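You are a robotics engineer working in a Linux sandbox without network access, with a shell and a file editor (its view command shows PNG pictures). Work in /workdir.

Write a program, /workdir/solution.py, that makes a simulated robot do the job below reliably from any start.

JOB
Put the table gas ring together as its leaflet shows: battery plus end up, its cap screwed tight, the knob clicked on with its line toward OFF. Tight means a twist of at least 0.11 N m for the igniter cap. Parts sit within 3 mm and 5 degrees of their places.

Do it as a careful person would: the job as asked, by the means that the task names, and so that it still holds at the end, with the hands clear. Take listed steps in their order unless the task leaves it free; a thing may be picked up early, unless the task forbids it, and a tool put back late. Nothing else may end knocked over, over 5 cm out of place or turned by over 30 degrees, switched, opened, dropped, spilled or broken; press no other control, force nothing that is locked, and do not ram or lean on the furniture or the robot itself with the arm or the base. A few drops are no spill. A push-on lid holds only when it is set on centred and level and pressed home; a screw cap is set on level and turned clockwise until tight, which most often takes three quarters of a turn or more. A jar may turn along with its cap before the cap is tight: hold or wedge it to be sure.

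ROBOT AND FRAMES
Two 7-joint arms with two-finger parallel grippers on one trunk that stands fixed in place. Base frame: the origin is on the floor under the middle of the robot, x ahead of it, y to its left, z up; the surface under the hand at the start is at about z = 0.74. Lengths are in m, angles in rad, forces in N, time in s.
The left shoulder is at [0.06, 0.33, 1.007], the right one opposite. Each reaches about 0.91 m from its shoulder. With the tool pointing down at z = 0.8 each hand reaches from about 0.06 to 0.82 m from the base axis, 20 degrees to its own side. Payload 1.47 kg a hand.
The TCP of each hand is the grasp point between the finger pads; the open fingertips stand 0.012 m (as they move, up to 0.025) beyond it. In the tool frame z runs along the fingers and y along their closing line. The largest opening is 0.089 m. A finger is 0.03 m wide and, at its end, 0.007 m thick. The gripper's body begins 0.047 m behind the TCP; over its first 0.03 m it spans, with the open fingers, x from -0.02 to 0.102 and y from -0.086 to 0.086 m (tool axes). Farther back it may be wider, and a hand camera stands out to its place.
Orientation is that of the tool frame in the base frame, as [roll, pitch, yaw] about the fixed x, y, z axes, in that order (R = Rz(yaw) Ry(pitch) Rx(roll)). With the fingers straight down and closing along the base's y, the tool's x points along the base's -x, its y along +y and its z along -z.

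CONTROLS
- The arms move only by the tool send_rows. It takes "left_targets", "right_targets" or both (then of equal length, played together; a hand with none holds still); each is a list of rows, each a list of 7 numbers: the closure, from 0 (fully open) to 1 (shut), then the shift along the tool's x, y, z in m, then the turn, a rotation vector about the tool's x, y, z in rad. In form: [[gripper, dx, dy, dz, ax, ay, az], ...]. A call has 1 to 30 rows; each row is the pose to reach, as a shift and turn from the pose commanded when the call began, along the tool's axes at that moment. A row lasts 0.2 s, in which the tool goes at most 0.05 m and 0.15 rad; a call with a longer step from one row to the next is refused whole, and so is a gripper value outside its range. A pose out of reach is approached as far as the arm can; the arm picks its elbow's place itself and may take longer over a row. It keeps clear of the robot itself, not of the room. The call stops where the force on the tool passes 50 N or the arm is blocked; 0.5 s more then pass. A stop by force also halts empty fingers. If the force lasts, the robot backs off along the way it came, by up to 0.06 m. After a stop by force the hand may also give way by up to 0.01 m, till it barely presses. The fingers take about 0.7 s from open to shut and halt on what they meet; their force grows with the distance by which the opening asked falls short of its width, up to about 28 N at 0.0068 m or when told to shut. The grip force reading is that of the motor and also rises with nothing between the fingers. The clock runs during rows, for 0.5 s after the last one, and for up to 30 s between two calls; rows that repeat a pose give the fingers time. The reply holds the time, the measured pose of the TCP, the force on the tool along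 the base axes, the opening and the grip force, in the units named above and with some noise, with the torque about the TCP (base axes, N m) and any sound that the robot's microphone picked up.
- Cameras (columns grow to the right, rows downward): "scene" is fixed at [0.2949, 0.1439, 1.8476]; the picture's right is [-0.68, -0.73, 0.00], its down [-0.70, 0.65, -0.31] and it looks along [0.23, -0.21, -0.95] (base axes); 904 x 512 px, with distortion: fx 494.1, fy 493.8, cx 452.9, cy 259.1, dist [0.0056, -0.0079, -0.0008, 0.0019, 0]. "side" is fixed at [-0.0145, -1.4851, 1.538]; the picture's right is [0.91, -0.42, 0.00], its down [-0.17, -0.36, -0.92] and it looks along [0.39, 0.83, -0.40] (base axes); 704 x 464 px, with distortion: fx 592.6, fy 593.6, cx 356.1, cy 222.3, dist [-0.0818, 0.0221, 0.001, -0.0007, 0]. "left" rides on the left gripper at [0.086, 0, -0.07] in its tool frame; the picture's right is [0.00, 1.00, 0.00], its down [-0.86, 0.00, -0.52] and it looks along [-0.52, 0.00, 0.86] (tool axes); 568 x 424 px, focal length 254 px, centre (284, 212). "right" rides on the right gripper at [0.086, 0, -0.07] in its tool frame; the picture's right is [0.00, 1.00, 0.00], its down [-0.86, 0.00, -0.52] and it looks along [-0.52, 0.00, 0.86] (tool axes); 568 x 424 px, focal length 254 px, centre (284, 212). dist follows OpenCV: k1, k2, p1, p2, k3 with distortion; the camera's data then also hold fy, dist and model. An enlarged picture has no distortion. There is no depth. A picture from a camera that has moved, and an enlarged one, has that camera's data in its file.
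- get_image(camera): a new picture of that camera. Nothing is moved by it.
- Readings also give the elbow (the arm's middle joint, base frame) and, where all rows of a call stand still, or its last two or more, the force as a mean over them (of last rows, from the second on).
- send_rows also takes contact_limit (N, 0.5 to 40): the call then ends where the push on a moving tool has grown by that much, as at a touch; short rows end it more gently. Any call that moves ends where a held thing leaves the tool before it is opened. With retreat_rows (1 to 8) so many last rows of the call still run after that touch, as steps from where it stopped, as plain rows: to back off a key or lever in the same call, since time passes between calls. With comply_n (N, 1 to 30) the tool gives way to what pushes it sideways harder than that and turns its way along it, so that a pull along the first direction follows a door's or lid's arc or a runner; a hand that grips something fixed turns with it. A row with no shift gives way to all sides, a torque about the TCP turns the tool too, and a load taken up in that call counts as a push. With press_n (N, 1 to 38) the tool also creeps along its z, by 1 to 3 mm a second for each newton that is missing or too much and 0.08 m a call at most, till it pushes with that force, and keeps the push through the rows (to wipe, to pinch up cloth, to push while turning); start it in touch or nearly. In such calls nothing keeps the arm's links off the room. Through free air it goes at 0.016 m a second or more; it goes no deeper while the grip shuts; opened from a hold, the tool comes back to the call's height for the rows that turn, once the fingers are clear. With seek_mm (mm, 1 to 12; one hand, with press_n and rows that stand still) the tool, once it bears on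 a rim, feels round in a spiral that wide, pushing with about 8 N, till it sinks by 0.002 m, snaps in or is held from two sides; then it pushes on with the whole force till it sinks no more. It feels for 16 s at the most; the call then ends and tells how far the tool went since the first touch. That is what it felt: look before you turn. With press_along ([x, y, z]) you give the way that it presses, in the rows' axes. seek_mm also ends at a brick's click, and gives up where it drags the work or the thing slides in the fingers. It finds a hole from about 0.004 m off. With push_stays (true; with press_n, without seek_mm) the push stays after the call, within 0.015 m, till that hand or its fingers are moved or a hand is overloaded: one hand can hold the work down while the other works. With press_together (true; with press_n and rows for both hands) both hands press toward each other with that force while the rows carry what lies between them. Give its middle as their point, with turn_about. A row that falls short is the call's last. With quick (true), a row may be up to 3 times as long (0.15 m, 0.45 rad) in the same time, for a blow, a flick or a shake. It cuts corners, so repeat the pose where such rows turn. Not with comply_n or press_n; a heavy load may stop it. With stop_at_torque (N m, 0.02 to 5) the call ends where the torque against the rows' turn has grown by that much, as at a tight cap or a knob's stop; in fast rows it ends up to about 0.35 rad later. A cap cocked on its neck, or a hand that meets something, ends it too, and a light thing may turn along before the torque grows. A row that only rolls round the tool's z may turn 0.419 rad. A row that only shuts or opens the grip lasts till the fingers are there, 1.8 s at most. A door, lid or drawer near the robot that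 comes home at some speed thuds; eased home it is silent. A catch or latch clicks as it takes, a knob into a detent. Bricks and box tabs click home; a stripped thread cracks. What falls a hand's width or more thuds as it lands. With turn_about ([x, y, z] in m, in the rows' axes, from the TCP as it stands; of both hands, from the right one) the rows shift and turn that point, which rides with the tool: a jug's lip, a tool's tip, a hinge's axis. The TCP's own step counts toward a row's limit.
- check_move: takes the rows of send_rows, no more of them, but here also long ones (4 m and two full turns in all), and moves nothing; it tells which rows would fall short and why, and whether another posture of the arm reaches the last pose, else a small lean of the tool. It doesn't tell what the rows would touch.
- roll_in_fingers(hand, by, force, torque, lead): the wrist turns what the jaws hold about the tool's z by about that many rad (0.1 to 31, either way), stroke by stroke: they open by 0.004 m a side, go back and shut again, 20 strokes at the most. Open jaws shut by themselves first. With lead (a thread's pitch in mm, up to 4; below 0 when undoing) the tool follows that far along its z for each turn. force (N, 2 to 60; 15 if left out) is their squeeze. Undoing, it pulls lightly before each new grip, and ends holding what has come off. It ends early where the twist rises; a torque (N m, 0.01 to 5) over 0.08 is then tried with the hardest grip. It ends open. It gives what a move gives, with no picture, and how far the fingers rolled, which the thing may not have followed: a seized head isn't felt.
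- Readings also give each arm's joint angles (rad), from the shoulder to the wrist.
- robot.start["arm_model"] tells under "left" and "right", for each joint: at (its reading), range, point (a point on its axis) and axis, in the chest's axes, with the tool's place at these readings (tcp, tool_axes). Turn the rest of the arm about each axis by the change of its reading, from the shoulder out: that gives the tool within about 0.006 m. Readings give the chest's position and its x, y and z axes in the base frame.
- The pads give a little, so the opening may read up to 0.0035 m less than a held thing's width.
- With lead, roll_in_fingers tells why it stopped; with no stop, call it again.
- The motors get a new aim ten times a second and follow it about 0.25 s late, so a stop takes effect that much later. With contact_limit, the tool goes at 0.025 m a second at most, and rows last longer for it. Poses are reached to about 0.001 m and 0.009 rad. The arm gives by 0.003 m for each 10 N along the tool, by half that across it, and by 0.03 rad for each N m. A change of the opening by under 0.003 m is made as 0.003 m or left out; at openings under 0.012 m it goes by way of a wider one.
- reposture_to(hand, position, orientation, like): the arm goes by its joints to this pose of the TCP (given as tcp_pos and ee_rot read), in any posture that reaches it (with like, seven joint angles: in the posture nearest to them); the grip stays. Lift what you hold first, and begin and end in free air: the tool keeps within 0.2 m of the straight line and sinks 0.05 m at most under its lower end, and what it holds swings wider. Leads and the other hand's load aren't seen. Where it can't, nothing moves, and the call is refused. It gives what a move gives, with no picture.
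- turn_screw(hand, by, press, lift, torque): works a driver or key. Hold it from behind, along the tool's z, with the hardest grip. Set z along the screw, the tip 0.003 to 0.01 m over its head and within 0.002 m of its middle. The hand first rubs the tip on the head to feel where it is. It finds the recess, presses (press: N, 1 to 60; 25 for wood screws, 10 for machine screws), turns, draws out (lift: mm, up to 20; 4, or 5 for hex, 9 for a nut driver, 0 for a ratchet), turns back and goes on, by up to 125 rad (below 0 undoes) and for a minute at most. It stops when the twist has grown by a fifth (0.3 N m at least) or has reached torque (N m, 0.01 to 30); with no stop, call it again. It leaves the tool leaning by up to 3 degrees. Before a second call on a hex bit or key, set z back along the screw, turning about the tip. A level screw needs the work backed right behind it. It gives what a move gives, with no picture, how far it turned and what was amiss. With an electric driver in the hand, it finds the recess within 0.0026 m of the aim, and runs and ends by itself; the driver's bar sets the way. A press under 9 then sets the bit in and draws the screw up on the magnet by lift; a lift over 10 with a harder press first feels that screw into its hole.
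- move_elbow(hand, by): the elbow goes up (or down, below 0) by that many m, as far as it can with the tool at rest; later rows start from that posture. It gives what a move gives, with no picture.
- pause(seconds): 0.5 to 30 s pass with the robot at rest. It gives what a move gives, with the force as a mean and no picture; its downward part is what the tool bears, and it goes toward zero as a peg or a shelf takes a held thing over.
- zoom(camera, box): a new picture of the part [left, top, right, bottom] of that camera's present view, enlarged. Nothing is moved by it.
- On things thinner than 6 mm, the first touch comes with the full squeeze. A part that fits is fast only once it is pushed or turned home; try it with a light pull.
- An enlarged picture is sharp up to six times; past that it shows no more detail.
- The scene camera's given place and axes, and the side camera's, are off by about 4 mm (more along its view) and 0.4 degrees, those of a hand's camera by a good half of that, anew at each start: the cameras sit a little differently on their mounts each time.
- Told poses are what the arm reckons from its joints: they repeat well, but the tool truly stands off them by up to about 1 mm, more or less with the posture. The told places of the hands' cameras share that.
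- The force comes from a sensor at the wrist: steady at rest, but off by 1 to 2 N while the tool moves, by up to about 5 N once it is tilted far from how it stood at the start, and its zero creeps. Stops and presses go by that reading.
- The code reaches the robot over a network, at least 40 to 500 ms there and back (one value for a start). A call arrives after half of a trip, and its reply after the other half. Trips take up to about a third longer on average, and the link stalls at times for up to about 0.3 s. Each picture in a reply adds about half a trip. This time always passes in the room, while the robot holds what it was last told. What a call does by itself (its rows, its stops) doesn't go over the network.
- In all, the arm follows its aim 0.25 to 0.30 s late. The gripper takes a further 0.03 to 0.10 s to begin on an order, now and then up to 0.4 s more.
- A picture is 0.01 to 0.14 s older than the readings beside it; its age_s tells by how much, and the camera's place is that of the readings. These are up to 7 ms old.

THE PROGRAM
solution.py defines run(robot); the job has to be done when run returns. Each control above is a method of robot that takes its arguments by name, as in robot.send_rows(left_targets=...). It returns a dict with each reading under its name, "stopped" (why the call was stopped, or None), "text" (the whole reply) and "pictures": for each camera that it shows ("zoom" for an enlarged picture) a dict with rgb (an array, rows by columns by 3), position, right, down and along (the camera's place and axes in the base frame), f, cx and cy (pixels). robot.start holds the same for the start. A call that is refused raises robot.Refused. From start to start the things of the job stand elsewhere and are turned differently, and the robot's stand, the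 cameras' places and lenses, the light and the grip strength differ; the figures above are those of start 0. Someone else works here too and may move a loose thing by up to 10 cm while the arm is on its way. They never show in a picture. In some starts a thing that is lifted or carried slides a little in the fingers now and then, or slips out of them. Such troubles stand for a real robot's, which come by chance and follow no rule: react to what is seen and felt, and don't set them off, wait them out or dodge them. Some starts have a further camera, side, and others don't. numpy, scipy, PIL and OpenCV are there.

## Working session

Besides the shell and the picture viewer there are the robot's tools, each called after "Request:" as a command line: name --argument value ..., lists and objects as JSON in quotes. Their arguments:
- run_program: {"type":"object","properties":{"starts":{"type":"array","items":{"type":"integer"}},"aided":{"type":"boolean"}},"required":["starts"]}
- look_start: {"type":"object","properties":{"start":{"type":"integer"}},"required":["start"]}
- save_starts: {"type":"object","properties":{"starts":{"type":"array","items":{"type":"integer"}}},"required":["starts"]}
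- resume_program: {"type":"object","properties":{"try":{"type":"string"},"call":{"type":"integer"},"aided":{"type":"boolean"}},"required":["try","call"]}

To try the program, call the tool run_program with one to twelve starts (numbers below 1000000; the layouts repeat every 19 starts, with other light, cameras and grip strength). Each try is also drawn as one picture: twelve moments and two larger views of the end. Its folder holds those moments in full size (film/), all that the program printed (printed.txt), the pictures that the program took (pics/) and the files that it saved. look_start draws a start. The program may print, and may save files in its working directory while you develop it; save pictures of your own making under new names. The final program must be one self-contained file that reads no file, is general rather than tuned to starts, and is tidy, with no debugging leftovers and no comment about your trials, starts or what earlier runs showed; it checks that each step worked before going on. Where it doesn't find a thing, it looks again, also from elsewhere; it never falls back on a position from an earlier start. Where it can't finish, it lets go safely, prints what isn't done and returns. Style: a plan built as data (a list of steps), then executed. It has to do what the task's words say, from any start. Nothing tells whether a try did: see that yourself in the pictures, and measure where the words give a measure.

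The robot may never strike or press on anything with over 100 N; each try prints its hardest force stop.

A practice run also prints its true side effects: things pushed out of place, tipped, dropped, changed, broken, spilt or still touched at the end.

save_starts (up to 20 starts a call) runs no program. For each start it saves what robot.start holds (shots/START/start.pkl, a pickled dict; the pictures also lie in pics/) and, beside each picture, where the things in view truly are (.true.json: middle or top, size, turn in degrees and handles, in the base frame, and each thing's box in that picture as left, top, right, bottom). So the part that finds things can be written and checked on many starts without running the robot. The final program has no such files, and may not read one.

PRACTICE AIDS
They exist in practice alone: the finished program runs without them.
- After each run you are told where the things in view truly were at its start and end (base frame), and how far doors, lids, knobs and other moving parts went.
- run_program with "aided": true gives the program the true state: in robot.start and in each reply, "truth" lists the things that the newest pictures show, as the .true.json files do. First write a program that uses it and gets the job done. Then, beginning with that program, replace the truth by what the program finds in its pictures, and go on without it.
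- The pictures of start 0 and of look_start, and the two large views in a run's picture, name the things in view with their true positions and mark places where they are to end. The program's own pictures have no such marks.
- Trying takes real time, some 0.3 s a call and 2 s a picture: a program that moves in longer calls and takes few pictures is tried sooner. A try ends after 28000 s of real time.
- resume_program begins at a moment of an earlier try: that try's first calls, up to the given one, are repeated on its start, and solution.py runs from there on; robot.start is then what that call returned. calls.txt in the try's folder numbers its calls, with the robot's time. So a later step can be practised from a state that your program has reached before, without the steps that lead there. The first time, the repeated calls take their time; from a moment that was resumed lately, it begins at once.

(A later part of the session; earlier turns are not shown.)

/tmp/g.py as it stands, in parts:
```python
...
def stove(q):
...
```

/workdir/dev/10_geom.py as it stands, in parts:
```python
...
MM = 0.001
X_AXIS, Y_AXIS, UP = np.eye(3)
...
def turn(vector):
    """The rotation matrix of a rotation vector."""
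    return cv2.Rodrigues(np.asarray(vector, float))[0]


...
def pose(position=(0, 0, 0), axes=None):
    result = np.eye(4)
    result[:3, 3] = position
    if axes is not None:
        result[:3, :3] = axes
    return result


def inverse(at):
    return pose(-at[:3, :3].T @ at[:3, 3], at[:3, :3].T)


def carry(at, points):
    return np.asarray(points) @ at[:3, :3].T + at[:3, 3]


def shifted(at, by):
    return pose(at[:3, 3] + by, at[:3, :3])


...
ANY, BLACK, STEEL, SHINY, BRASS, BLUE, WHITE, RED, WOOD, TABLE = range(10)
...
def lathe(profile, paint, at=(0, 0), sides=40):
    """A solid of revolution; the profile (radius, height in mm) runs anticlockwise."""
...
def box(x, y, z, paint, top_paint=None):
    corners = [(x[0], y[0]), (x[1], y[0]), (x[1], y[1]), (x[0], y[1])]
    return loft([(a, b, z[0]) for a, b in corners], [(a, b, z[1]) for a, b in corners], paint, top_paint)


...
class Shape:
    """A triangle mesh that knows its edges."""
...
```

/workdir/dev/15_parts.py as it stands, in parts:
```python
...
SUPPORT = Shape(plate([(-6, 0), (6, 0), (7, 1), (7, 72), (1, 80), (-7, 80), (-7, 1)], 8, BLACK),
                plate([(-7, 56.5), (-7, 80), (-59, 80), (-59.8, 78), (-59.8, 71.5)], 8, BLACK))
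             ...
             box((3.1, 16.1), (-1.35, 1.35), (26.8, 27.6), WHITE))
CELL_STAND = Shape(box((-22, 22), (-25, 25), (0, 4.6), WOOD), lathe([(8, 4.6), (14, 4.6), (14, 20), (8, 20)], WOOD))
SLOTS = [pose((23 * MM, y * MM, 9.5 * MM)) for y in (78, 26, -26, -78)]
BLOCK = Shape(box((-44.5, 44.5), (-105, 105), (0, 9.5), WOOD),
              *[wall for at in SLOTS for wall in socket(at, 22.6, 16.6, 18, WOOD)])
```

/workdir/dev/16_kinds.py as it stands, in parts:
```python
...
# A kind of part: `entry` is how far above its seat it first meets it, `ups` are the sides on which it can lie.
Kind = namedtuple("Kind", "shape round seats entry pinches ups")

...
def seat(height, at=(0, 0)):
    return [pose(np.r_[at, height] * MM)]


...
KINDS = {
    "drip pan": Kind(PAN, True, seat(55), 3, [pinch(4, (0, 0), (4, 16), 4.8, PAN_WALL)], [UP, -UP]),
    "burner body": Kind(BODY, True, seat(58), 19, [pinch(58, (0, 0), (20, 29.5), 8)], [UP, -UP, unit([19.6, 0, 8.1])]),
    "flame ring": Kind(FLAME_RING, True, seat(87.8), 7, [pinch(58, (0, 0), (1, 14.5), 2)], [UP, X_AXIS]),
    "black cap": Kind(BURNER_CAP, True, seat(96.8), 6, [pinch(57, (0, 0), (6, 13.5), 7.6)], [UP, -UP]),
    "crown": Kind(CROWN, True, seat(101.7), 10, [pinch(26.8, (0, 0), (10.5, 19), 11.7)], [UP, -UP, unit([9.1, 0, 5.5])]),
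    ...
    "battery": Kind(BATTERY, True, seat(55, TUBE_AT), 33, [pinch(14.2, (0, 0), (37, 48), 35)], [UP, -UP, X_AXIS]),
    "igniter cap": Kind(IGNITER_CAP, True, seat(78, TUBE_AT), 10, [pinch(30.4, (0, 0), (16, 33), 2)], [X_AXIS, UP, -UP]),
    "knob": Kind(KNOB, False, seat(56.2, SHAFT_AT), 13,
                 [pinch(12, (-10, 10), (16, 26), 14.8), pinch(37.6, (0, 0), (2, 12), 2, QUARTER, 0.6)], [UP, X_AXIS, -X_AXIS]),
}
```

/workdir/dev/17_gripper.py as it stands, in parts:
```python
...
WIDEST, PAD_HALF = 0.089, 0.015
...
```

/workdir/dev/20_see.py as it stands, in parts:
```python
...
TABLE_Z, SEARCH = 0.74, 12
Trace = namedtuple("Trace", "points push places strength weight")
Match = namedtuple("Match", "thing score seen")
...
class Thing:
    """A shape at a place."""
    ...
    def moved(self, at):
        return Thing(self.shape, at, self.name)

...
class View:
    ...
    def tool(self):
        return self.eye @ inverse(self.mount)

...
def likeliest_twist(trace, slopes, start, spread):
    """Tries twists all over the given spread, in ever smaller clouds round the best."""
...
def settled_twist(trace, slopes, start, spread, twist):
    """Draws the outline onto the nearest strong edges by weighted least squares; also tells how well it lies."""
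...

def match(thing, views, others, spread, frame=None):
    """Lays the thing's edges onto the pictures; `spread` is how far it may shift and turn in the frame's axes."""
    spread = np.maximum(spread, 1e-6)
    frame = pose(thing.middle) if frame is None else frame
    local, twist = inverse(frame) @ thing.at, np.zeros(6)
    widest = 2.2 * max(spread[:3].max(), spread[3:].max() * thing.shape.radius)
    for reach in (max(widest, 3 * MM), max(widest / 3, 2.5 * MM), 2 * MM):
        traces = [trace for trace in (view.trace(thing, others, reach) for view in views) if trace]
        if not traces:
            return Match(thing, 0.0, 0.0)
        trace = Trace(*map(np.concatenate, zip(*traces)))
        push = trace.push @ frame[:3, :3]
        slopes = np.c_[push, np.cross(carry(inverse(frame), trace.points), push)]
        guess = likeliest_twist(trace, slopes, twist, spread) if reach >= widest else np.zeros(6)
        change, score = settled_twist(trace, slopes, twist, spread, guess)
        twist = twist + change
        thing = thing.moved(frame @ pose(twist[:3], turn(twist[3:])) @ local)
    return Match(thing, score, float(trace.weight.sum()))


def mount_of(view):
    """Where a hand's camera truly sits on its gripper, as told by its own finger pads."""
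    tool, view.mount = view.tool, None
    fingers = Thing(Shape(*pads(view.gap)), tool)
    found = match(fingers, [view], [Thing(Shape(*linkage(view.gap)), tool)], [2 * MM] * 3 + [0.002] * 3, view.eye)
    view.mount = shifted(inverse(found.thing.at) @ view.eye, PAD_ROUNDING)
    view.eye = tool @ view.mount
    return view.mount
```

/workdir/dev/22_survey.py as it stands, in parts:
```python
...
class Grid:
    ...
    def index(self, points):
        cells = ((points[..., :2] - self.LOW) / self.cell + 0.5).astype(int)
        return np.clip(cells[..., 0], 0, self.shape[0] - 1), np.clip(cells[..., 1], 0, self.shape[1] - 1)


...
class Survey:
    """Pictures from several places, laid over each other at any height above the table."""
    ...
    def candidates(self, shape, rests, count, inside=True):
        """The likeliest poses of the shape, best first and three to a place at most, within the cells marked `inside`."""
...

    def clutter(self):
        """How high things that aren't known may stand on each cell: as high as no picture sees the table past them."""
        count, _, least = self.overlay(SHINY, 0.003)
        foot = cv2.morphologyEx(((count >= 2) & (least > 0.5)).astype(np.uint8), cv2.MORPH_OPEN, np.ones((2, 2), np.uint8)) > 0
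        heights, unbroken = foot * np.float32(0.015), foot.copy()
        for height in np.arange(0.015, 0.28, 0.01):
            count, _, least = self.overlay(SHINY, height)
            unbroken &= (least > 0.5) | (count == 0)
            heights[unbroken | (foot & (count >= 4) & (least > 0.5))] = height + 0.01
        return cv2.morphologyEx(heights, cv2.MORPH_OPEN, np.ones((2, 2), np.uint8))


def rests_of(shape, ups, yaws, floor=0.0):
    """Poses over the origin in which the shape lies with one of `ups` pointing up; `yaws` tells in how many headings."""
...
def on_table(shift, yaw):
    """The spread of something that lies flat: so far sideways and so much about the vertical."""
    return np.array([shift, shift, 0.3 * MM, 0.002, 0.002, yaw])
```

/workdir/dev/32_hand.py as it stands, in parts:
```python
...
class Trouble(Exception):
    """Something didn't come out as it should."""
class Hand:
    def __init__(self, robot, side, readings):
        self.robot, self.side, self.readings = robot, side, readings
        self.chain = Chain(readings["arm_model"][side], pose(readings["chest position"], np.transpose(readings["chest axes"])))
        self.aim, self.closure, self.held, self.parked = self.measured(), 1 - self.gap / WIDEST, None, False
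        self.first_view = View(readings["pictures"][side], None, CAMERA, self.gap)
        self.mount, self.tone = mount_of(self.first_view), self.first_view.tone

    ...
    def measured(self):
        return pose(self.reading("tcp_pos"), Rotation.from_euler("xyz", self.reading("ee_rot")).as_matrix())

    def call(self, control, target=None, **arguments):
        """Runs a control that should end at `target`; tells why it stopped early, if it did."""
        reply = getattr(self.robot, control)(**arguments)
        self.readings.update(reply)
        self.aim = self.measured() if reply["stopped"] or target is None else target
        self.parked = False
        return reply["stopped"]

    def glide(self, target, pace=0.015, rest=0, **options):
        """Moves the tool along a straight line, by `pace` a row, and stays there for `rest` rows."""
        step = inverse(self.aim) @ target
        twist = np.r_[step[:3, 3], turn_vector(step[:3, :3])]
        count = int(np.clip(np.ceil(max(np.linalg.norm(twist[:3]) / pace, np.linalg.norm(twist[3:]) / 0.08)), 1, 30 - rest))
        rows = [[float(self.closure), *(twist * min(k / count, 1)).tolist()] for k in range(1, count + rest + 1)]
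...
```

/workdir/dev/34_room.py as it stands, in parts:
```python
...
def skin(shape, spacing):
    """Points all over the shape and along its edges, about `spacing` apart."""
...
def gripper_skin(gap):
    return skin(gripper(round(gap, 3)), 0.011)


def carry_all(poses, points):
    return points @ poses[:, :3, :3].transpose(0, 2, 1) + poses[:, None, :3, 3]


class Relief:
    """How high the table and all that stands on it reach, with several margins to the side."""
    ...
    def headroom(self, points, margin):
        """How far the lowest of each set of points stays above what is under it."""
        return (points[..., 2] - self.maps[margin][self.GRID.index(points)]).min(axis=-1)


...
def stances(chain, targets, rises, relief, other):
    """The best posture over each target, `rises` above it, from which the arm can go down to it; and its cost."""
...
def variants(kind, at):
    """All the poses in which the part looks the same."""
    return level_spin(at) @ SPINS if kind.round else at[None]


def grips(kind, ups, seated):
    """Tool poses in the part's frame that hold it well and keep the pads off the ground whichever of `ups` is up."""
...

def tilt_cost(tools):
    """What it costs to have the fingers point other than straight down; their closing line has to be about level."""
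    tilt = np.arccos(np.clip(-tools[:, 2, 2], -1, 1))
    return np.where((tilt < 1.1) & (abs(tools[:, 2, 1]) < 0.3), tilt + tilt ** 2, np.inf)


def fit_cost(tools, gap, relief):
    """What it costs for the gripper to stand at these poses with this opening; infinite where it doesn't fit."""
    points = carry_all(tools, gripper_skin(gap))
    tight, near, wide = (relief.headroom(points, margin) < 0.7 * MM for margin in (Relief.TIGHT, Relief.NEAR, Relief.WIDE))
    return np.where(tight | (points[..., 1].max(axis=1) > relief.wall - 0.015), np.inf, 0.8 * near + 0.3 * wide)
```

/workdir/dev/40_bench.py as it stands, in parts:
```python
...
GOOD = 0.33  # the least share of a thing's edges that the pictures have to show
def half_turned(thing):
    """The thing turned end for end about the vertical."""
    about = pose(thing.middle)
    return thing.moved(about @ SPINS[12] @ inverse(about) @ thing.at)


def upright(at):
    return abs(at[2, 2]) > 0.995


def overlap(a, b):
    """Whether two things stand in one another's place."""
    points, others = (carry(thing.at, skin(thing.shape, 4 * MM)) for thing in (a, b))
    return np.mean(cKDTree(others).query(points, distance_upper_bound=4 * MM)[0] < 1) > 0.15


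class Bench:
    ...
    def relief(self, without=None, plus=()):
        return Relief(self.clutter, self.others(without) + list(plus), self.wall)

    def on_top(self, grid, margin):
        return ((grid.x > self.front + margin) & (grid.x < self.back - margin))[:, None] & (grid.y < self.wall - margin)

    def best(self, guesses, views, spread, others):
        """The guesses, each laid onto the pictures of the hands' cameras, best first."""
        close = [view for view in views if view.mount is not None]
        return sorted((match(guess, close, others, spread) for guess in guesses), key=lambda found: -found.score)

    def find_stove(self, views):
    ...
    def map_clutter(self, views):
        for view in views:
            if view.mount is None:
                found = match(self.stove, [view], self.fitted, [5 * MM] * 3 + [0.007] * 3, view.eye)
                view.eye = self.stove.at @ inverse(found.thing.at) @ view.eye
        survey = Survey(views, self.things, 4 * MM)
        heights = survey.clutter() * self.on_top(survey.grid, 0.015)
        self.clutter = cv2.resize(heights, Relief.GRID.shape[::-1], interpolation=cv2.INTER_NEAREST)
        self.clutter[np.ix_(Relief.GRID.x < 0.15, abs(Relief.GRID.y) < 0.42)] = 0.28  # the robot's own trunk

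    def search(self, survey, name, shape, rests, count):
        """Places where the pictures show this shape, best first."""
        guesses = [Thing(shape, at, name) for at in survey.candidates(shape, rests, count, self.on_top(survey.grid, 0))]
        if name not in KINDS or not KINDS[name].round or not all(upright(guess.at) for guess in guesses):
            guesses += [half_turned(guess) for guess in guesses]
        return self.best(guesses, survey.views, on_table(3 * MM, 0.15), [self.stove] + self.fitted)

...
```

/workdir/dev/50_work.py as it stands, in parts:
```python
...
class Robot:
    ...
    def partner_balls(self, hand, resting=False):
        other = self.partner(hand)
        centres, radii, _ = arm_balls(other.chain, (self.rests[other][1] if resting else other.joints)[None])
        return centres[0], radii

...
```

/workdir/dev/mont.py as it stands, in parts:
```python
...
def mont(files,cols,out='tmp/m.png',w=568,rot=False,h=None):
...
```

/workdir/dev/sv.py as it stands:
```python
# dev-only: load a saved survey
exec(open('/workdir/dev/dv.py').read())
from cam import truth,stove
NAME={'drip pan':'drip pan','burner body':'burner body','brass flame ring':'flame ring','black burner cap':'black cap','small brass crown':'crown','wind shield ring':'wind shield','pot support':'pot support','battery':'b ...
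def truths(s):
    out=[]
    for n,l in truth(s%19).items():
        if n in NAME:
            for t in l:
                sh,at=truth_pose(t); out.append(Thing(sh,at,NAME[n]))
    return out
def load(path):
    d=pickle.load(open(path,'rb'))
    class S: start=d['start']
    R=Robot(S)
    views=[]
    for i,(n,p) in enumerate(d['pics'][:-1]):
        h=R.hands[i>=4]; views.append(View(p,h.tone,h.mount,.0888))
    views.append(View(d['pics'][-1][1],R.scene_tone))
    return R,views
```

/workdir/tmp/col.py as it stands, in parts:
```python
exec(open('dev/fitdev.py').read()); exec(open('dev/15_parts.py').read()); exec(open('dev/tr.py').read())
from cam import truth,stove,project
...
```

View /workdir/tmp/m.png

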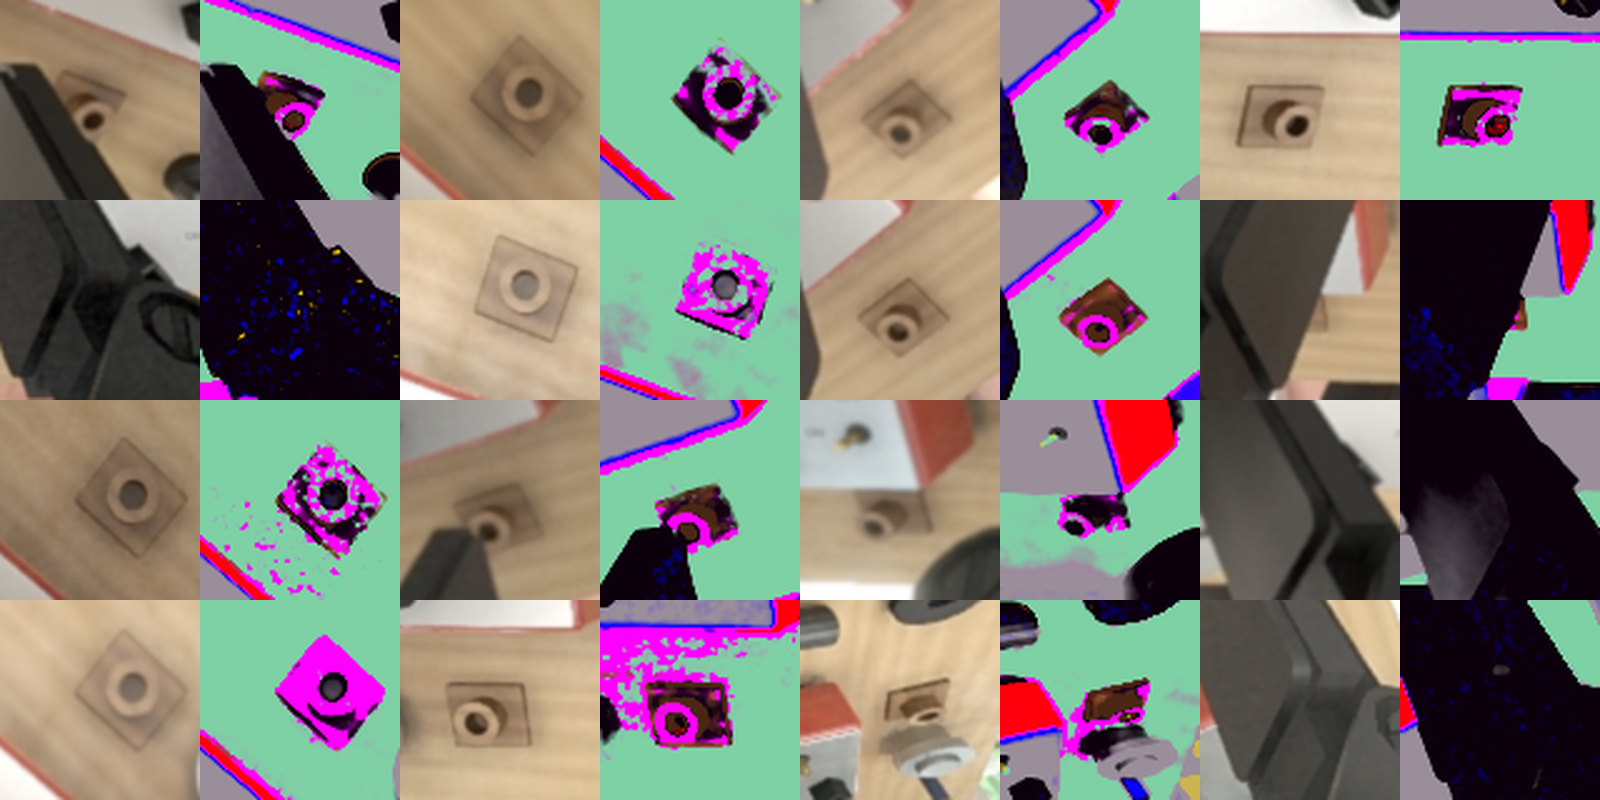

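```bash
cd /workdir && python3 - <<'E'
import re
s=open('dev/15_parts.py').read()
s=s.replace("CELL_STAND = Shape(box((-22, 22), (-25, 25), (0, 4.6), WOOD), lathe([(8, 4.6), (14, 4.6), (14, 20), (8, 20)], WOOD))","CELL_STAND = Shape(box((-22, 22), (-25, 25), (0, 4.6), SHINY), lathe([(8, 4.6), (14, 4.6), (14, 20), (8, 20)], SHINY))")
open('dev/15_parts.py','w').write(s)

s=open('dev/20_see.py').read()
a=s.index('def match(thing'); b=s.index('def mount_of')
s=s[:a]+'''def match(thing, views, others, spread, frame=None, riders=()):
    """Lays the edges of the thing and its riders onto the pictures; `spread` is how far it may shift and turn."""
    spread = np.maximum(spread, 1e-6)
    frame = pose(thing.middle) if frame is None else frame
    group, twist = [thing, *riders], np.zeros(6)
    places = [inverse(frame) @ member.at for member in group]
    widest = 2.2 * max(spread[:3].max(), spread[3:].max() * thing.shape.radius)
    for reach in (max(widest, 3 * MM), max(widest / 3, 2.5 * MM), 2 * MM):
        traces = [view.trace(member, others + [other for other in group if other is not member], reach)
                  for view in views for member in group]
        if not any(traces):
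            return Match(thing, 0.0, 0.0)
        trace = Trace(*map(np.concatenate, zip(*filter(None, traces))))
        push = trace.push @ frame[:3, :3]
        slopes = np.c_[push, np.cross(carry(inverse(frame), trace.points), push)]
        guess = likeliest_twist(trace, slopes, twist, spread) if reach >= widest else np.zeros(6)
        change, score = settled_twist(trace, slopes, twist, spread, guess)
        twist = twist + change
        group = [member.moved(frame @ pose(twist[:3], turn(twist[3:])) @ at) for member, at in zip(group, places)]
    return Match(group[0], score, float(trace.weight.sum()))


'''+s[b:]
open('dev/20_see.py','w').write(s)

s=open('dev/22_survey.py').read()
s=s.replace('''        foot = cv2.morphologyEx(((count >= 2) & (least > 0.5)).astype(np.uint8), cv2.MORPH_OPEN, np.ones((2, 2), np.uint8)) > 0
''','''        foot = (count >= 2) & (least > 0.5) & inside
''').replace("def clutter(self):","def clutter(self, inside):").replace('''        return cv2.morphologyEx(heights, cv2.MORPH_OPEN, np.ones((2, 2), np.uint8))
''','''        for operation, size in ((cv2.MORPH_OPEN, 2), (cv2.MORPH_CLOSE, 9), (cv2.MORPH_OPEN, 3)):
            heights = cv2.morphologyEx(heights, operation, np.ones((size, size), np.uint8), anchor=(size // 2,) * 2)
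        return heights
''')
open('dev/22_survey.py','w').write(s)

s=open('dev/40_bench.py').read()
a=s.index('        survey = Survey(views, self.things, 4 * MM)'); b=s.index('        self.clutter = cv2.resize')
s=s[:a]+'''        survey = Survey(views, self.things, 4 * MM)
        known = np.zeros(survey.grid.shape, np.uint8)
        for thing in self.things:
            known[survey.grid.index(carry(thing.at, skin(thing.shape, 2 * MM)))] = 1
        heights = survey.clutter(self.on_top(survey.grid, 0.015) & (cv2.dilate(known, np.ones((9, 9), np.uint8)) == 0))
'''+s[b:]
a=s.index('    def search(self')
s=s[:a]+'''    def search(self, survey, name, shape, rests, count, spread=on_table(3 * MM, 0.15)):
        """Places where the pictures show this shape, best first."""
        guesses = [Thing(shape, at, name) for at in survey.candidates(shape, rests, count, self.on_top(survey.grid, 0))]
        if name not in KINDS or not KINDS[name].round or not all(upright(guess.at) for guess in guesses):
            guesses += [half_turned(guess) for guess in guesses]
        return self.best(guesses, survey.views, spread, self.things)

    def find_block(self, survey):
        """Adds the drying block to the loose things, and tells how the pictures show a pot support in each slot."""
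        options = []
        for block, score, _ in self.search(survey, "block", BLOCK, rests_of(BLOCK, [UP], [36]), 3)[:4]:
            guesses = [Thing(SUPPORT, block.at @ slot @ pose(axes=turn(-0.045 * Y_AXIS)), "pot support") for slot in SLOTS]
            found = self.best(guesses, survey.views, [2 * MM, 2 * MM, 0.5 * MM, 0.02, 0.02, 0.04], self.things + [block])
            options.append((score + sum(max(entry.score - GOOD, 0) for entry in found), block, found))
        score, block, found = max(options, key=lambda option: option[0], default=(0, None, []))
        if score > 0.6 * GOOD:
            self.loose.append(block)
        return found

    def admit(self, found, missing):
        """Takes the best of these matches for the missing parts, as far as they don't stand in each other's place."""
        for thing, score, _ in sorted(found, key=lambda entry: -entry.score):
            parts = [other for other in self.things if other.name in KINDS]
            if thing.name in missing and score > GOOD and not any(overlap(thing, other) for other in parts):
                missing.remove(thing.name)
                self.loose.append(thing)

    def take_stock(self, views, wanted):
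        """Finds the gas ring, the holders and the wanted parts anew in these pictures; tells which it doesn't find."""
        self.find_stove(views)
        close = [view for view in views if view.mount is not None]
        self.loose, missing = [], list(wanted)
        survey = Survey(close, self.things, 3 * MM)
        self.admit(self.find_block(survey), missing)
        found = []
        for name in sorted(set(missing) - {"pot support"}):
            kind = KINDS[name]
            yaws = 1 if kind.round and abs(kind.ups[0][2]) == 1 else 12
            found += self.search(survey, name, kind.shape, rests_of(kind.shape, kind.ups[:1], [yaws]), 4 if yaws == 1 else 12)
        self.admit(found, missing)
        stands = self.search(Survey(close, self.things, 3 * MM), "cell stand", CELL_STAND, rests_of(CELL_STAND, [UP], [12]), 12)
        self.loose += [stand.thing for stand in stands[:1] if stand.score > 0.8 * GOOD]
        self.map_clutter(views)
        return missing
'''
open('dev/40_bench.py','w').write(s)
E
cat > tmp/a.py <<'E'
exec(open('dev/sv.py').read())
ims=[]
for s in (0,2,4,11,13,16):
    R,views=load(f'runs/008_start{s}/survey.pkl'); T=truths(s); B=R.bench; t0=time.time()
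    miss=B.take_stock(views,list(KINDS)+['pot support']*3)
    print(s,miss,round(time.time()-t0,1),[(t.name,(t.middle-stove(s))[:2].round(3)) for t in B.loose if t.name not in KINDS])
    h=B.relief().maps[2]-TABLE_Z; im=cv2.applyColorMap(np.clip(np.sqrt(h/.28)*255,0,255).astype(np.uint8),cv2.COLORMAP_TURBO)[...,::-1].copy(); im[B.clutter==0]//=2
    ims.append(im[::-1,::-1].copy()[:380,150:]); pickle.dump((B.stove.at,[(t.name,t.at) for t in B.loose],B.clutter),open(f'tmp/bench{s}.pkl','wb'))
mont(ims,3,w=520)
E
python3 tmp/a.py
```

```text
0 [] 12.0 [('block', array([ 0.077, -0.274])), ('cell stand', array([-0.176, -0.051]))]
2 [] 12.4 [('block', array([ 0.081, -0.293])), ('cell stand', array([-0.175, -0.05 ]))]
4 [] 11.8 [('block', array([ 0.065, -0.263])), ('cell stand', array([-0.175, -0.051]))]
11 [] 10.9 [('block', array([ 0.045, -0.275])), ('cell stand', array([-0.177, -0.048]))]
13 [] 11.3 [('block', array([ 0.068, -0.278])), ('cell stand', array([-0.176, -0.049]))]
16 [] 11.5 [('block', array([ 0.037, -0.303])), ('cell stand', array([-0.178, -0.051]))]
```

View /workdir/tmp/m.png

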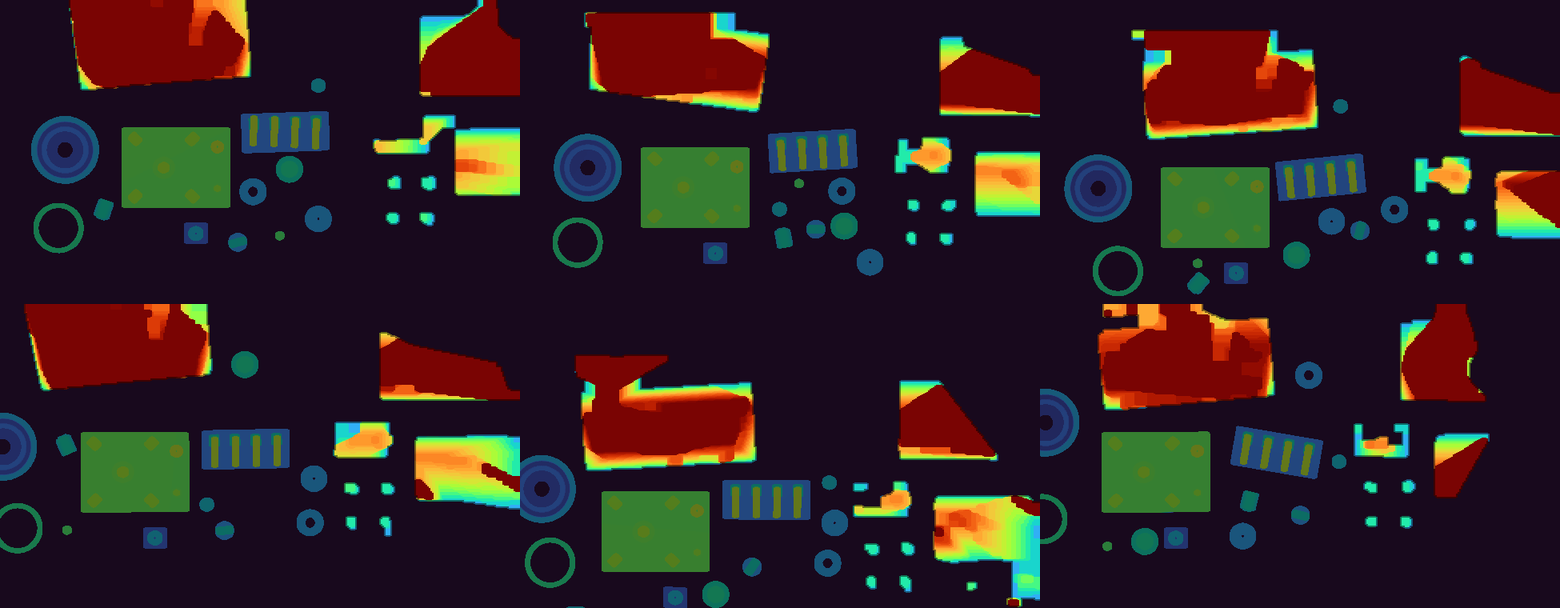

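```bash
cd /workdir && python3 - <<'E'
s=open('dev/22_survey.py').read()
s=s.replace('''        for operation, size in ((cv2.MORPH_OPEN, 2), (cv2.MORPH_CLOSE, 9), (cv2.MORPH_OPEN, 3)):
            heights = cv2.morphologyEx(heights, operation, np.ones((size, size), np.uint8), anchor=(size // 2,) * 2)
        return heights
''','''        heights = cv2.morphologyEx(cv2.medianBlur(heights, 3), cv2.MORPH_CLOSE, np.ones((11, 11), np.uint8))
        return cv2.morphologyEx(heights, cv2.MORPH_OPEN, np.ones((3, 3), np.uint8))
''')
open('dev/22_survey.py','w').write(s)

s=open('dev/32_hand.py').read()
s=s.replace('''        reply = getattr(self.robot, control)(**arguments)
        self.readings.update(reply)
        self.aim = self.measured() if reply["stopped"] or target is None else target
        self.parked = False
''','''        try:
            reply = getattr(self.robot, control)(**arguments)
        except self.robot.Refused as refusal:
            raise Trouble(f"the {self.side} arm refused: {refusal}") from None
        self.readings.update(reply)
        self.aim = self.measured() if reply["stopped"] or target is None else target
        self.parked = False
        if self.held and self.gap < 0.4 * self.held_gap:
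            name, self.held = self.held.name, None
            raise Trouble(f"the {name} slipped out of the fingers")
''')
s=s.replace('''        self.aim, self.closure, self.held, self.parked = self.measured(), 1 - self.gap / WIDEST, None, False
''','''        self.aim, self.closure, self.parked = self.measured(), 1 - self.gap / WIDEST, False
        self.held, self.held_gap = None, 0.0  # the part between the fingers, placed in the tool's frame
''')
open('dev/32_hand.py','w').write(s)

s=open('dev/16_kinds.py').read()
s=s.replace('''Kind = namedtuple("Kind", "shape round seats entry pinches ups")''','''Kind = namedtuple("Kind", "shape round seats entry pinches ups lean", defaults=[1.1])''')
s=s.replace("[X_AXIS, UP, -UP]),","[X_AXIS, UP, -UP], 0.1),").replace("[UP, X_AXIS, -X_AXIS]),","[UP, X_AXIS, -X_AXIS], 0.6),")
open('dev/16_kinds.py','w').write(s)

s=open('dev/34_room.py').read()
s=s.replace("def tilt_cost(tools):","def tilt_cost(tools, lean):").replace("(tilt < 1.1)","(tilt < lean)")
open('dev/34_room.py','w').write(s)
E
cat > dev/55_choose.py <<'E'


# ---------------------------------------------------------------- choosing hands, grips and resting places

Goal = namedtuple("Goal", "poses entry lean seated")  # where a part is to go: all the poses that would do
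Access = namedtuple("Access", "cost tool joints rise")
Leg = namedtuple("Leg", "cost hand part grip take goal")
NO_ACCESS, NO_LEG = Access(np.inf, None, None, 0), Leg(np.inf, None, None, None, None, None)
PLAY = 0.014  # how much wider than a part the fingers stand while they pass it


def top_of(thing):
    return carry(thing.at, thing.shape.points)[:, 2].max()


class Chooser(Robot):
    """Works out how a part gets from where it is to where it belongs."""

    def access(self, hand, tools, gap, rise, lean, relief, travel=0.0):
        """The best of these tool poses for the hand to come down to."""
        cost = tilt_cost(tools, lean)
        tools, cost = tools[cost < np.inf], cost[cost < np.inf]
        if len(tools):
            cost = cost + fit_cost(tools, gap, relief)
            tools, cost = tools[cost < np.inf], cost[cost < np.inf]
        if not len(tools):
            return NO_ACCESS
        joints, stance_cost = stances(hand.chain, tools, np.full(len(tools), rise), relief, self.partner_balls(hand, True))
        cost = cost + stance_cost + travel * abs(joints - hand.joints).max(axis=1)
        best = cost.argmin()
        return Access(cost[best], tools[best], joints[best], rise)

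    def legs(self, part, goals, relief):
        """For each goal, the best way to take the part there in one grip; the goals have the same side up."""
        kind, best = KINDS[part.name], [NO_LEG] * len(goals)
        sources = variants(kind, part.at)
        rise = max(0.045, TABLE_Z + 0.115 - top_of(part))
        for grip in grips(kind, [sources[0][2, :3], goals[0].poses[0][2, :3]], goals[0].seated):
            for hand in self.hands:
                take = self.access(hand, sources @ grip.tool, grip.width + PLAY, rise, 1.1, relief, 0.03)
                for k, goal in enumerate(goals):
                    cost = grip.cost + take.cost
                    if cost < best[k].cost:
                        cost += self.access(hand, goal.poses @ grip.tool, grip.width + PLAY, goal.entry + 0.035, goal.lean,
                                            relief).cost
                    if cost < best[k].cost:
                        best[k] = Leg(cost, hand, part, grip, take, goal)
        return best

    def seats(self, name):
        """The goals at which such a part is still lacking."""
        kind, bench = KINDS[name], self.bench
        places = [bench.stove.at @ seat for seat in kind.seats]
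        return [Goal(variants(kind, at), kind.entry * MM, kind.lean, True) for at in places
                if not any(part.name == name and np.linalg.norm(part.at[:3, 3] - at[:3, 3]) < 0.02 for part in bench.fitted)]

    def free_spots(self, radius, relief, count):
        """Bare places on the table, the roomiest and handiest first."""
        grid = Relief.GRID
        bare = (relief.maps[Relief.TIGHT] < TABLE_Z + 2 * MM) & self.bench.on_top(grid, 0.02)
        room = cv2.distanceTransform(bare.astype(np.uint8), cv2.DIST_L2, 5) * grid.cell - radius
        merit = np.where(room > 0.01, 3 * np.minimum(room, 0.06) - np.hypot(grid.x[:, None] - 0.45, 0.5 * grid.y), -np.inf)
        spots = []
        while len(spots) < count and merit.max() > -np.inf:
            i, j = np.unravel_index(merit.argmax(), merit.shape)
            spots.append(np.array([grid.x[i], grid.y[j], TABLE_Z]))
            merit[np.hypot(grid.x[:, None] - grid.x[i], grid.y - grid.y[j]) < 0.1] = -np.inf
        return spots

    def way_stations(self, part, relief):
        """Places where the part can be set down to be gripped anew."""
        kind = KINDS[part.name]
        if part.name == "pot support":
            return [seat for seat in self.seats(part.name) if np.linalg.norm(seat.poses[0][:3, 3] - part.at[:3, 3]) > 0.02]
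        rests = rests_of(kind.shape, [UP], [1 if kind.round else 4])
        return [Goal(variants(kind, shifted(rest, spot)), 0.0, 1.1, False)
                for spot in self.free_spots(kind.shape.radius, relief, 4) for rest in rests]

    def choose(self, name):
        """The next leg for a part of this name: to the seat that is hardest to reach, by way of a station if need be."""
        parts, seats = [thing for thing in self.bench.loose if thing.name == name], self.seats(name)
        reliefs = [self.bench.relief(part) for part in parts]
        options = zip(*(self.legs(part, seats, relief) for part, relief in zip(parts, reliefs)))
        direct = [min(legs, key=lambda leg: leg.cost) for legs in options]
        hardest = int(np.argmax([leg.cost for leg in direct]))
        if direct[hardest].cost < np.inf:
            return direct[hardest]
        detours = []
        for part, relief in zip(parts, reliefs):
            stations = self.way_stations(part, relief)
            for leg in self.legs(part, stations, relief) if stations else []:
                if leg.cost < min((cost for cost, _ in detours), default=np.inf):
                    onward = self.legs(part.moved(leg.goal.poses[0]), [seats[hardest]], relief)[0]
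                    detours.append((leg.cost + onward.cost, leg))
        cost, leg = min(detours, key=lambda detour: detour[0], default=(np.inf, None))
        if cost == np.inf:
            raise Trouble(f"no hand can take the {name} to its place")
        return leg
E
cat > tmp/b.py <<'E'
exec(open('dev/sv.py').read())
ORDER=["drip pan","burner body","flame ring","black cap","crown","wind shield"]+["pot support"]*4+["battery","igniter cap","knob"]
SH={n:k.shape for n,k in KINDS.items()}; SH.update({'block':BLOCK,'cell stand':CELL_STAND})
for s in map(int,sys.argv[1:]):
    class S: start=pickle.load(open(f'shots/{s}/start.pkl','rb'))
    R=Chooser(S); B=R.bench; at,loose,B.clutter=pickle.load(open(f'tmp/bench{s}.pkl','rb'))
    B.stove=B.stove.moved(at); B.loose=[Thing(SH[n],a,n) for n,a in loose]; out=[]; t0=time.time()
    for n in ORDER:
        for k in range(3):
            try: leg=R.choose(n)
            except Trouble as e: out.append(f'!!{n}'); break
            g=R.access(leg.hand,leg.goal.poses@leg.grip.tool,leg.grip.width+PLAY,leg.goal.entry+.035,leg.goal.lean,B.relief(leg.part))
            tl=lambda t:int(round(np.degrees(np.arccos(-t[2,2].clip(-1,1)))))
            out.append(f"{n[:7]}{'' if leg.goal.seated else '*'} {leg.hand.side[0]} {leg.cost:.1f}({leg.grip.cost:.1f},{leg.take.cost:.1f}) {tl(leg.take.tool)}/{tl(g.tool)}")
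            B.loose.remove(leg.part); (B.fitted if leg.goal.seated else B.loose).append(leg.part.moved(leg.goal.poses[0]))
            if leg.goal.seated: break
    print(s,round(time.time()-t0),'; '.join(out))
E
python3 tmp/b.py 0 2 4 & python3 tmp/b.py 11 13 16; wait
```

```text
11 15 drip pa l 1.3(0.8,0.3) 10/10; burner  r 4.2(0.0,2.7) 45/45; flame r r 1.7(0.8,0.4) 15/15; black c r 2.2(1.4,0.4) 15/15; crown l 0.9(0.8,0.0) 0/0; !!wind shield; pot sup l 1.2(0.2,0.6) 17/15; pot sup l 2.2(0.2,1.1) 33/30; pot sup r 3.1(0.2,1.5) 33/30; pot sup r 1.0(0.3,0.7) 3/0; battery l 1.2(0.2,0.3) 0/0; !!igniter cap; knob l 1.2(1.2,0.0) 0/0
13 14 drip pa l 2.0(0.8,0.9) 10/10; burner  l 0.3(0.1,0.2) 0/0; flame r r 1.4(0.6,0.8) 0/0; black c r 2.3(1.0,1.2) 0/0; crown r 0.9(0.8,0.1) 0/0; !!wind shield; pot sup r 0.4(0.3,0.1) 2/0; pot sup l 0.3(0.3,0.1) 3/0; pot sup l 1.1(0.2,0.6) 17/15; pot sup r 0.7(0.3,0.5) 3/0; battery r 0.5(0.2,0.3) 0/0; !!igniter cap; knob l 1.2(1.2,0.0) 0/0
16 20 drip pa l 1.3(0.8,0.3) 10/10; burner  l 0.5(0.1,0.5) 0/0; flame r r 3.3(0.9,1.3) 30/30; black c l 1.0(1.0,0.0) 0/0; crown r 3.4(1.3,1.4) 30/30; !!wind shield; pot sup l 1.1(0.2,0.5) 17/15; pot sup l 1.3(0.2,0.8) 17/15; pot sup l 2.3(0.2,1.1) 32/30; pot sup r 0.6(0.3,0.3) 3/0; battery l 0.6(0.2,0.4) 0/0; igniter* l 3.2(0.0,1.0) 30/60; igniter l 0.4(0.1,0.0) 0/0; knob r 1.4(1.2,0.3) 0/0
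0 14 drip pa l 1.4(0.8,0.3) 10/11; burner  r 0.1(0.1,0.1) 0/0; flame r r 0.7(0.6,0.2) 0/0; black c r 1.3(1.0,0.3) 0/0; crown r 3.6(1.3,1.6) 30/30; !!wind shield; pot sup r 1.8(0.2,0.6) 17/15; pot sup r 1.3(0.2,0.7) 18/15; pot sup r 0.6(0.3,0.1) 2/0; pot sup r 0.4(0.3,0.1) 2/0; battery r 0.6(0.2,0.4) 0/0; !!igniter cap; knob l 1.2(1.2,0.0) 0/0
2 19 drip pa l 1.4(0.8,0.3) 10/10; burner  r 0.5(0.1,0.5) 0/0; flame r r 0.9(0.6,0.3) 0/0; black c r 1.8(1.0,0.8) 0/0; crown r 1.1(0.8,0.2) 0/0; !!wind shield; pot sup r 1.2(0.2,0.7) 18/15; pot sup r 0.7(0.3,0.1) 2/0; pot sup r 0.4(0.3,0.1) 2/0; pot sup r 0.4(0.3,0.1) 3/0; battery r 0.3(0.2,0.0) 0/0; igniter* r 3.1(0.0,0.9) 30/60; igniter r 0.6(0.1,0.2) 0/0; knob r 1.7(1.2,0.5) 0/0
4 17 drip pa l 1.4(0.8,0.3) 10/10; burner  l 0.1(0.1,0.0) 0/0; flame r r 0.8(0.6,0.2) 0/0; black c r 1.4(1.0,0.4) 0/0; crown r 2.0(1.2,0.5) 15/15; !!wind shield; pot sup r 0.6(0.3,0.3) 3/0; pot sup r 0.5(0.3,0.1) 3/0; pot sup r 0.4(0.3,0.1) 2/0; pot sup r 0.4(0.3,0.1) 3/0; battery r 0.3(0.2,0.1) 0/0; igniter* r 3.6(0.0,1.2) 30/60; igniter l 0.4(0.1,0.0) 0/0; knob r 1.7(1.2,0.6) 0/0
```

```bash
cd /workdir && cat > tmp/c.py <<'E'
exec(open('dev/sv.py').read())
SH={n:k.shape for n,k in KINDS.items()}; SH.update({'block':BLOCK,'cell stand':CELL_STAND})
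s=0
class S: start=pickle.load(open(f'shots/{s}/start.pkl','rb'))
R=Chooser(S); B=R.bench; at,loose,B.clutter=pickle.load(open(f'tmp/bench{s}.pkl','rb'))
B.stove=B.stove.moved(at); B.loose=[Thing(SH[n],a,n) for n,a in loose]
for n in ["drip pan","burner body","flame ring","black cap","crown"]: B.fitted.append(Thing(SH[n],at@KINDS[n].seats[0],n))
for n,ups,seated in(("wind shield",[UP],True),("igniter cap",[X_AXIS,UP],False),("igniter cap",[UP],True),("drip pan",[UP],True),("knob",[UP],True),("crown",[UP],True),("black cap",[UP],True),("battery",[UP],True),("pot support",[UP],True)):
    k=KINDS[n]; part=[t for t in B.loose if t.name==n][0]; rel=B.relief(part)
    for g in grips(k,ups,seated)[::2]:
        src=variants(k,part.at)@g.tool; dst=variants(k,at@k.seats[0])@g.tool
        P=carry_all(dst,gripper_skin(g.width+PLAY)); Q=carry_all(src,gripper_skin(g.width+PLAY))
        if g.tool[2,2]<-.6: print(n,(g.tool[:3,3]*1000).round(1),g.tool[:3,2].round(2),round(g.cost,2),'src',round(rel.headroom(Q,2).max()*1000,1),'dst',round(rel.headroom(P,2).max()*1000,1))
E
python3 tmp/c.py
```

```text
wind shield [-11.  56.  43.] [ 0.71  0.   -0.71] 0.05 src 8.8 dst -20.6
wind shield [-7.1 56.  44.4] [ 0.5   0.   -0.87] 0.06 src 14.9 dst -21.6
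wind shield [-3.6 56.  45.3] [ 0.26  0.   -0.97] 0.07 src 17.0 dst -19.4
wind shield [-0.  56.  45.5] [ 0.  0. -1.] 0.07 src 20.2 dst -19.7
wind shield [ 3.6 56.  45.3] [-0.26  0.   -0.97] 0.07 src 17.0 dst -19.4
wind shield [ 7.1 56.  44.4] [-0.5   0.   -0.87] 0.06 src 14.9 dst -21.1
wind shield [11. 56. 43.] [-0.71  0.   -0.71] 0.05 src 14.4 dst -20.1
igniter cap [-10.3   0.   34.8] [ 0.71  0.   -0.71] 0.06 src -4.7 dst 30.7
igniter cap [-6.6  0.  35.8] [ 0.5   0.   -0.87] 0.07 src -10.1 dst 31.1
igniter cap [-3.2  0.  36.4] [ 0.26  0.   -0.97] 0.07 src -22.0 dst 32.9
igniter cap [ 2.   0.  36.6] [ 0.  0. -1.] 0.11 src -53.2 dst 36.2
igniter cap [ 8.   0.  35.1] [-0.26  0.   -0.97] 0.15 src -52.9 dst 31.7
igniter cap [12.6  0.  32.3] [-0.5   0.   -0.87] 0.2 src -36.7 dst 27.6
igniter cap [14.9  0.  32.4] [-0.71  0.   -0.71] 0.24 src -4.0 dst 28.2
igniter cap [-10.3   0.   34.8] [ 0.71  0.   -0.71] 0.06 src -4.7 dst 30.7
igniter cap [-6.6  0.  35.8] [ 0.5   0.   -0.87] 0.07 src -10.1 dst 31.1
igniter cap [-3.2  0.  36.4] [ 0.26  0.   -0.97] 0.07 src -22.0 dst 32.9
igniter cap [-0.   0.  36.6] [ 0.  0. -1.] 0.07 src -53.7 dst 36.2
igniter cap [ 3.2  0.  36.4] [-0.26  0.   -0.97] 0.07 src -52.9 dst 32.9
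igniter cap [ 6.6  0.  35.8] [-0.5   0.   -0.87] 0.07 src -42.5 dst 31.1
igniter cap [10.3  0.  34.8] [-0.71  0.   -0.71] 0.06 src -8.6 dst 30.7
drip pan [-7.6 81.6 34. ] [ 0.71 -0.13 -0.7 ] 1.26 src -2.0 dst 3.4
drip pan [-0.7 81.7 34.7] [ 0.5  -0.15 -0.85] 1.15 src 3.3 dst 3.2
drip pan [ 4.9 81.5 33.6] [ 0.26 -0.17 -0.95] 1.11 src 3.2 dst -1.7
drip pan [-0.  81.  30.8] [ 0.   -0.18 -0.98] 0.84 src 3.4 dst 3.3
drip pan [-4.9 81.5 33.6] [-0.26 -0.17 -0.95] 1.11 src 3.2 dst -1.7
drip pan [ 0.7 81.7 34.7] [-0.5  -0.15 -0.85] 1.15 src 3.3 dst 2.6
drip pan [ 7.6 81.6 34. ] [-0.71 -0.13 -0.7 ] 1.26 src 3.4 dst 3.4
knob [-10.7   0.   43. ] [ 0.71  0.   -0.71] 1.55 src 8.9 dst 14.9
knob [-5.1  0.  43.9] [ 0.5   0.   -0.87] 1.41 src 14.7 dst 16.1
knob [-3.8  0.  42.9] [ 0.26  0.   -0.97] 0.94 src 14.9 dst 16.2
knob [-0.   0.  39.9] [ 0.  0. -1.] 0.35 src 14.9 dst 15.1
knob [ 3.8  0.  42.9] [-0.26  0.   -0.97] 0.94 src 14.9 dst 16.2
knob [ 5.1  0.  43.9] [-0.5   0.   -0.87] 1.41 src 14.7 dst 16.1
knob [10.7  0.  43. ] [-0.71  0.   -0.71] 1.55 src 4.3 dst 14.9
knob [-0.  -7.1 29.7] [ 0.    0.71 -0.71] 1.55 src -4.4 dst 4.5
knob [ 0.   0.4 30.4] [ 0.    0.5  -0.87] 1.52 src 3.5 dst 4.8
knob [ 0.   5.4 29.2] [ 0.    0.26 -0.97] 1.43 src 3.7 dst 5.0
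knob [-0.  -0.  26.3] [ 0.  0. -1.] 1.16 src 3.9 dst 5.3
knob [-0.  -5.4 29.2] [-0.   -0.26 -0.97] 1.43 src 3.7 dst 5.0
knob [-0.  -0.4 30.4] [-0.   -0.5  -0.87] 1.52 src 3.5 dst 4.8
knob [ 0.   7.1 29.7] [-0.   -0.71 -0.71] 1.55 src -13.5 dst 4.5
crown [-8.2  0.  39.9] [ 0.71  0.   -0.71] 1.41 src 5.9 dst 2.4
crown [-1.1  0.  40.7] [ 0.5   0.   -0.87] 1.26 src 12.6 dst 2.5
crown [ 4.7  0.  39.6] [ 0.26  0.   -0.97] 1.19 src 12.8 dst 2.7
crown [-0.   0.  36.5] [ 0.  0. -1.] 0.82 src 12.8 dst 2.7
crown [-4.7  0.  39.6] [-0.26  0.   -0.97] 1.19 src 12.8 dst 2.7
crown [ 1.1  0.  40.7] [-0.5   0.   -0.87] 1.26 src 12.6 dst 2.5
crown [ 8.2  0.  39.9] [-0.71  0.   -0.71] 1.41 src 12.5 dst 2.4
black cap [ 6.4  0.  32.3] [ 0.26  0.   -0.97] 1.39 src 10.7 dst 49.8
black cap [-0.   0.  29.1] [ 0.  0. -1.] 1.01 src 10.8 dst 49.2
black cap [-6.4  0.  32.3] [-0.26  0.   -0.97] 1.39 src 10.7 dst 49.9
battery [-7.   0.  63.7] [ 0.71  0.   -0.71] 0.53 src 29.7 dst 2.6
battery [-0.9  0.  64.1] [ 0.5   0.   -0.87] 0.51 src 35.2 dst 2.2
battery [ 4.8  0.  63.1] [ 0.26  0.   -0.97] 0.51 src 35.3 dst 2.4
battery [-0.   0.  60.2] [ 0.  0. -1.] 0.23 src 35.4 dst 2.5
battery [-4.8  0.  63.1] [-0.26  0.   -0.97] 0.51 src 35.3 dst 2.4
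battery [ 0.9  0.  64.1] [-0.5   0.   -0.87] 0.51 src 35.2 dst 2.2
battery [ 7.   0.  63.7] [-0.71  0.   -0.71] 0.53 src 35.5 dst 2.6
pot support [-17.5   0.   77. ] [ 0.71  0.   -0.71] 0.18 src 11.9 dst -5.1
pot support [-16.5   0.   79.3] [ 0.5   0.   -0.87] 0.23 src 21.7 dst 27.7
pot support [-14.9   0.   82.4] [ 0.26  0.   -0.97] 0.25 src 30.5 dst 37.4
pot support [-12.    0.   85.7] [ 0.  0. -1.] 0.26 src 35.2 dst 42.8
pot support [-9.1  0.  82.4] [-0.26  0.   -0.97] 0.25 src 31.2 dst 36.4
pot support [-7.5  0.  79.3] [-0.5   0.   -0.87] 0.23 src 27.4 dst 32.2
pot support [-6.5  0.  77. ] [-0.71  0.   -0.71] 0.18 src -93.4 dst 30.7
```

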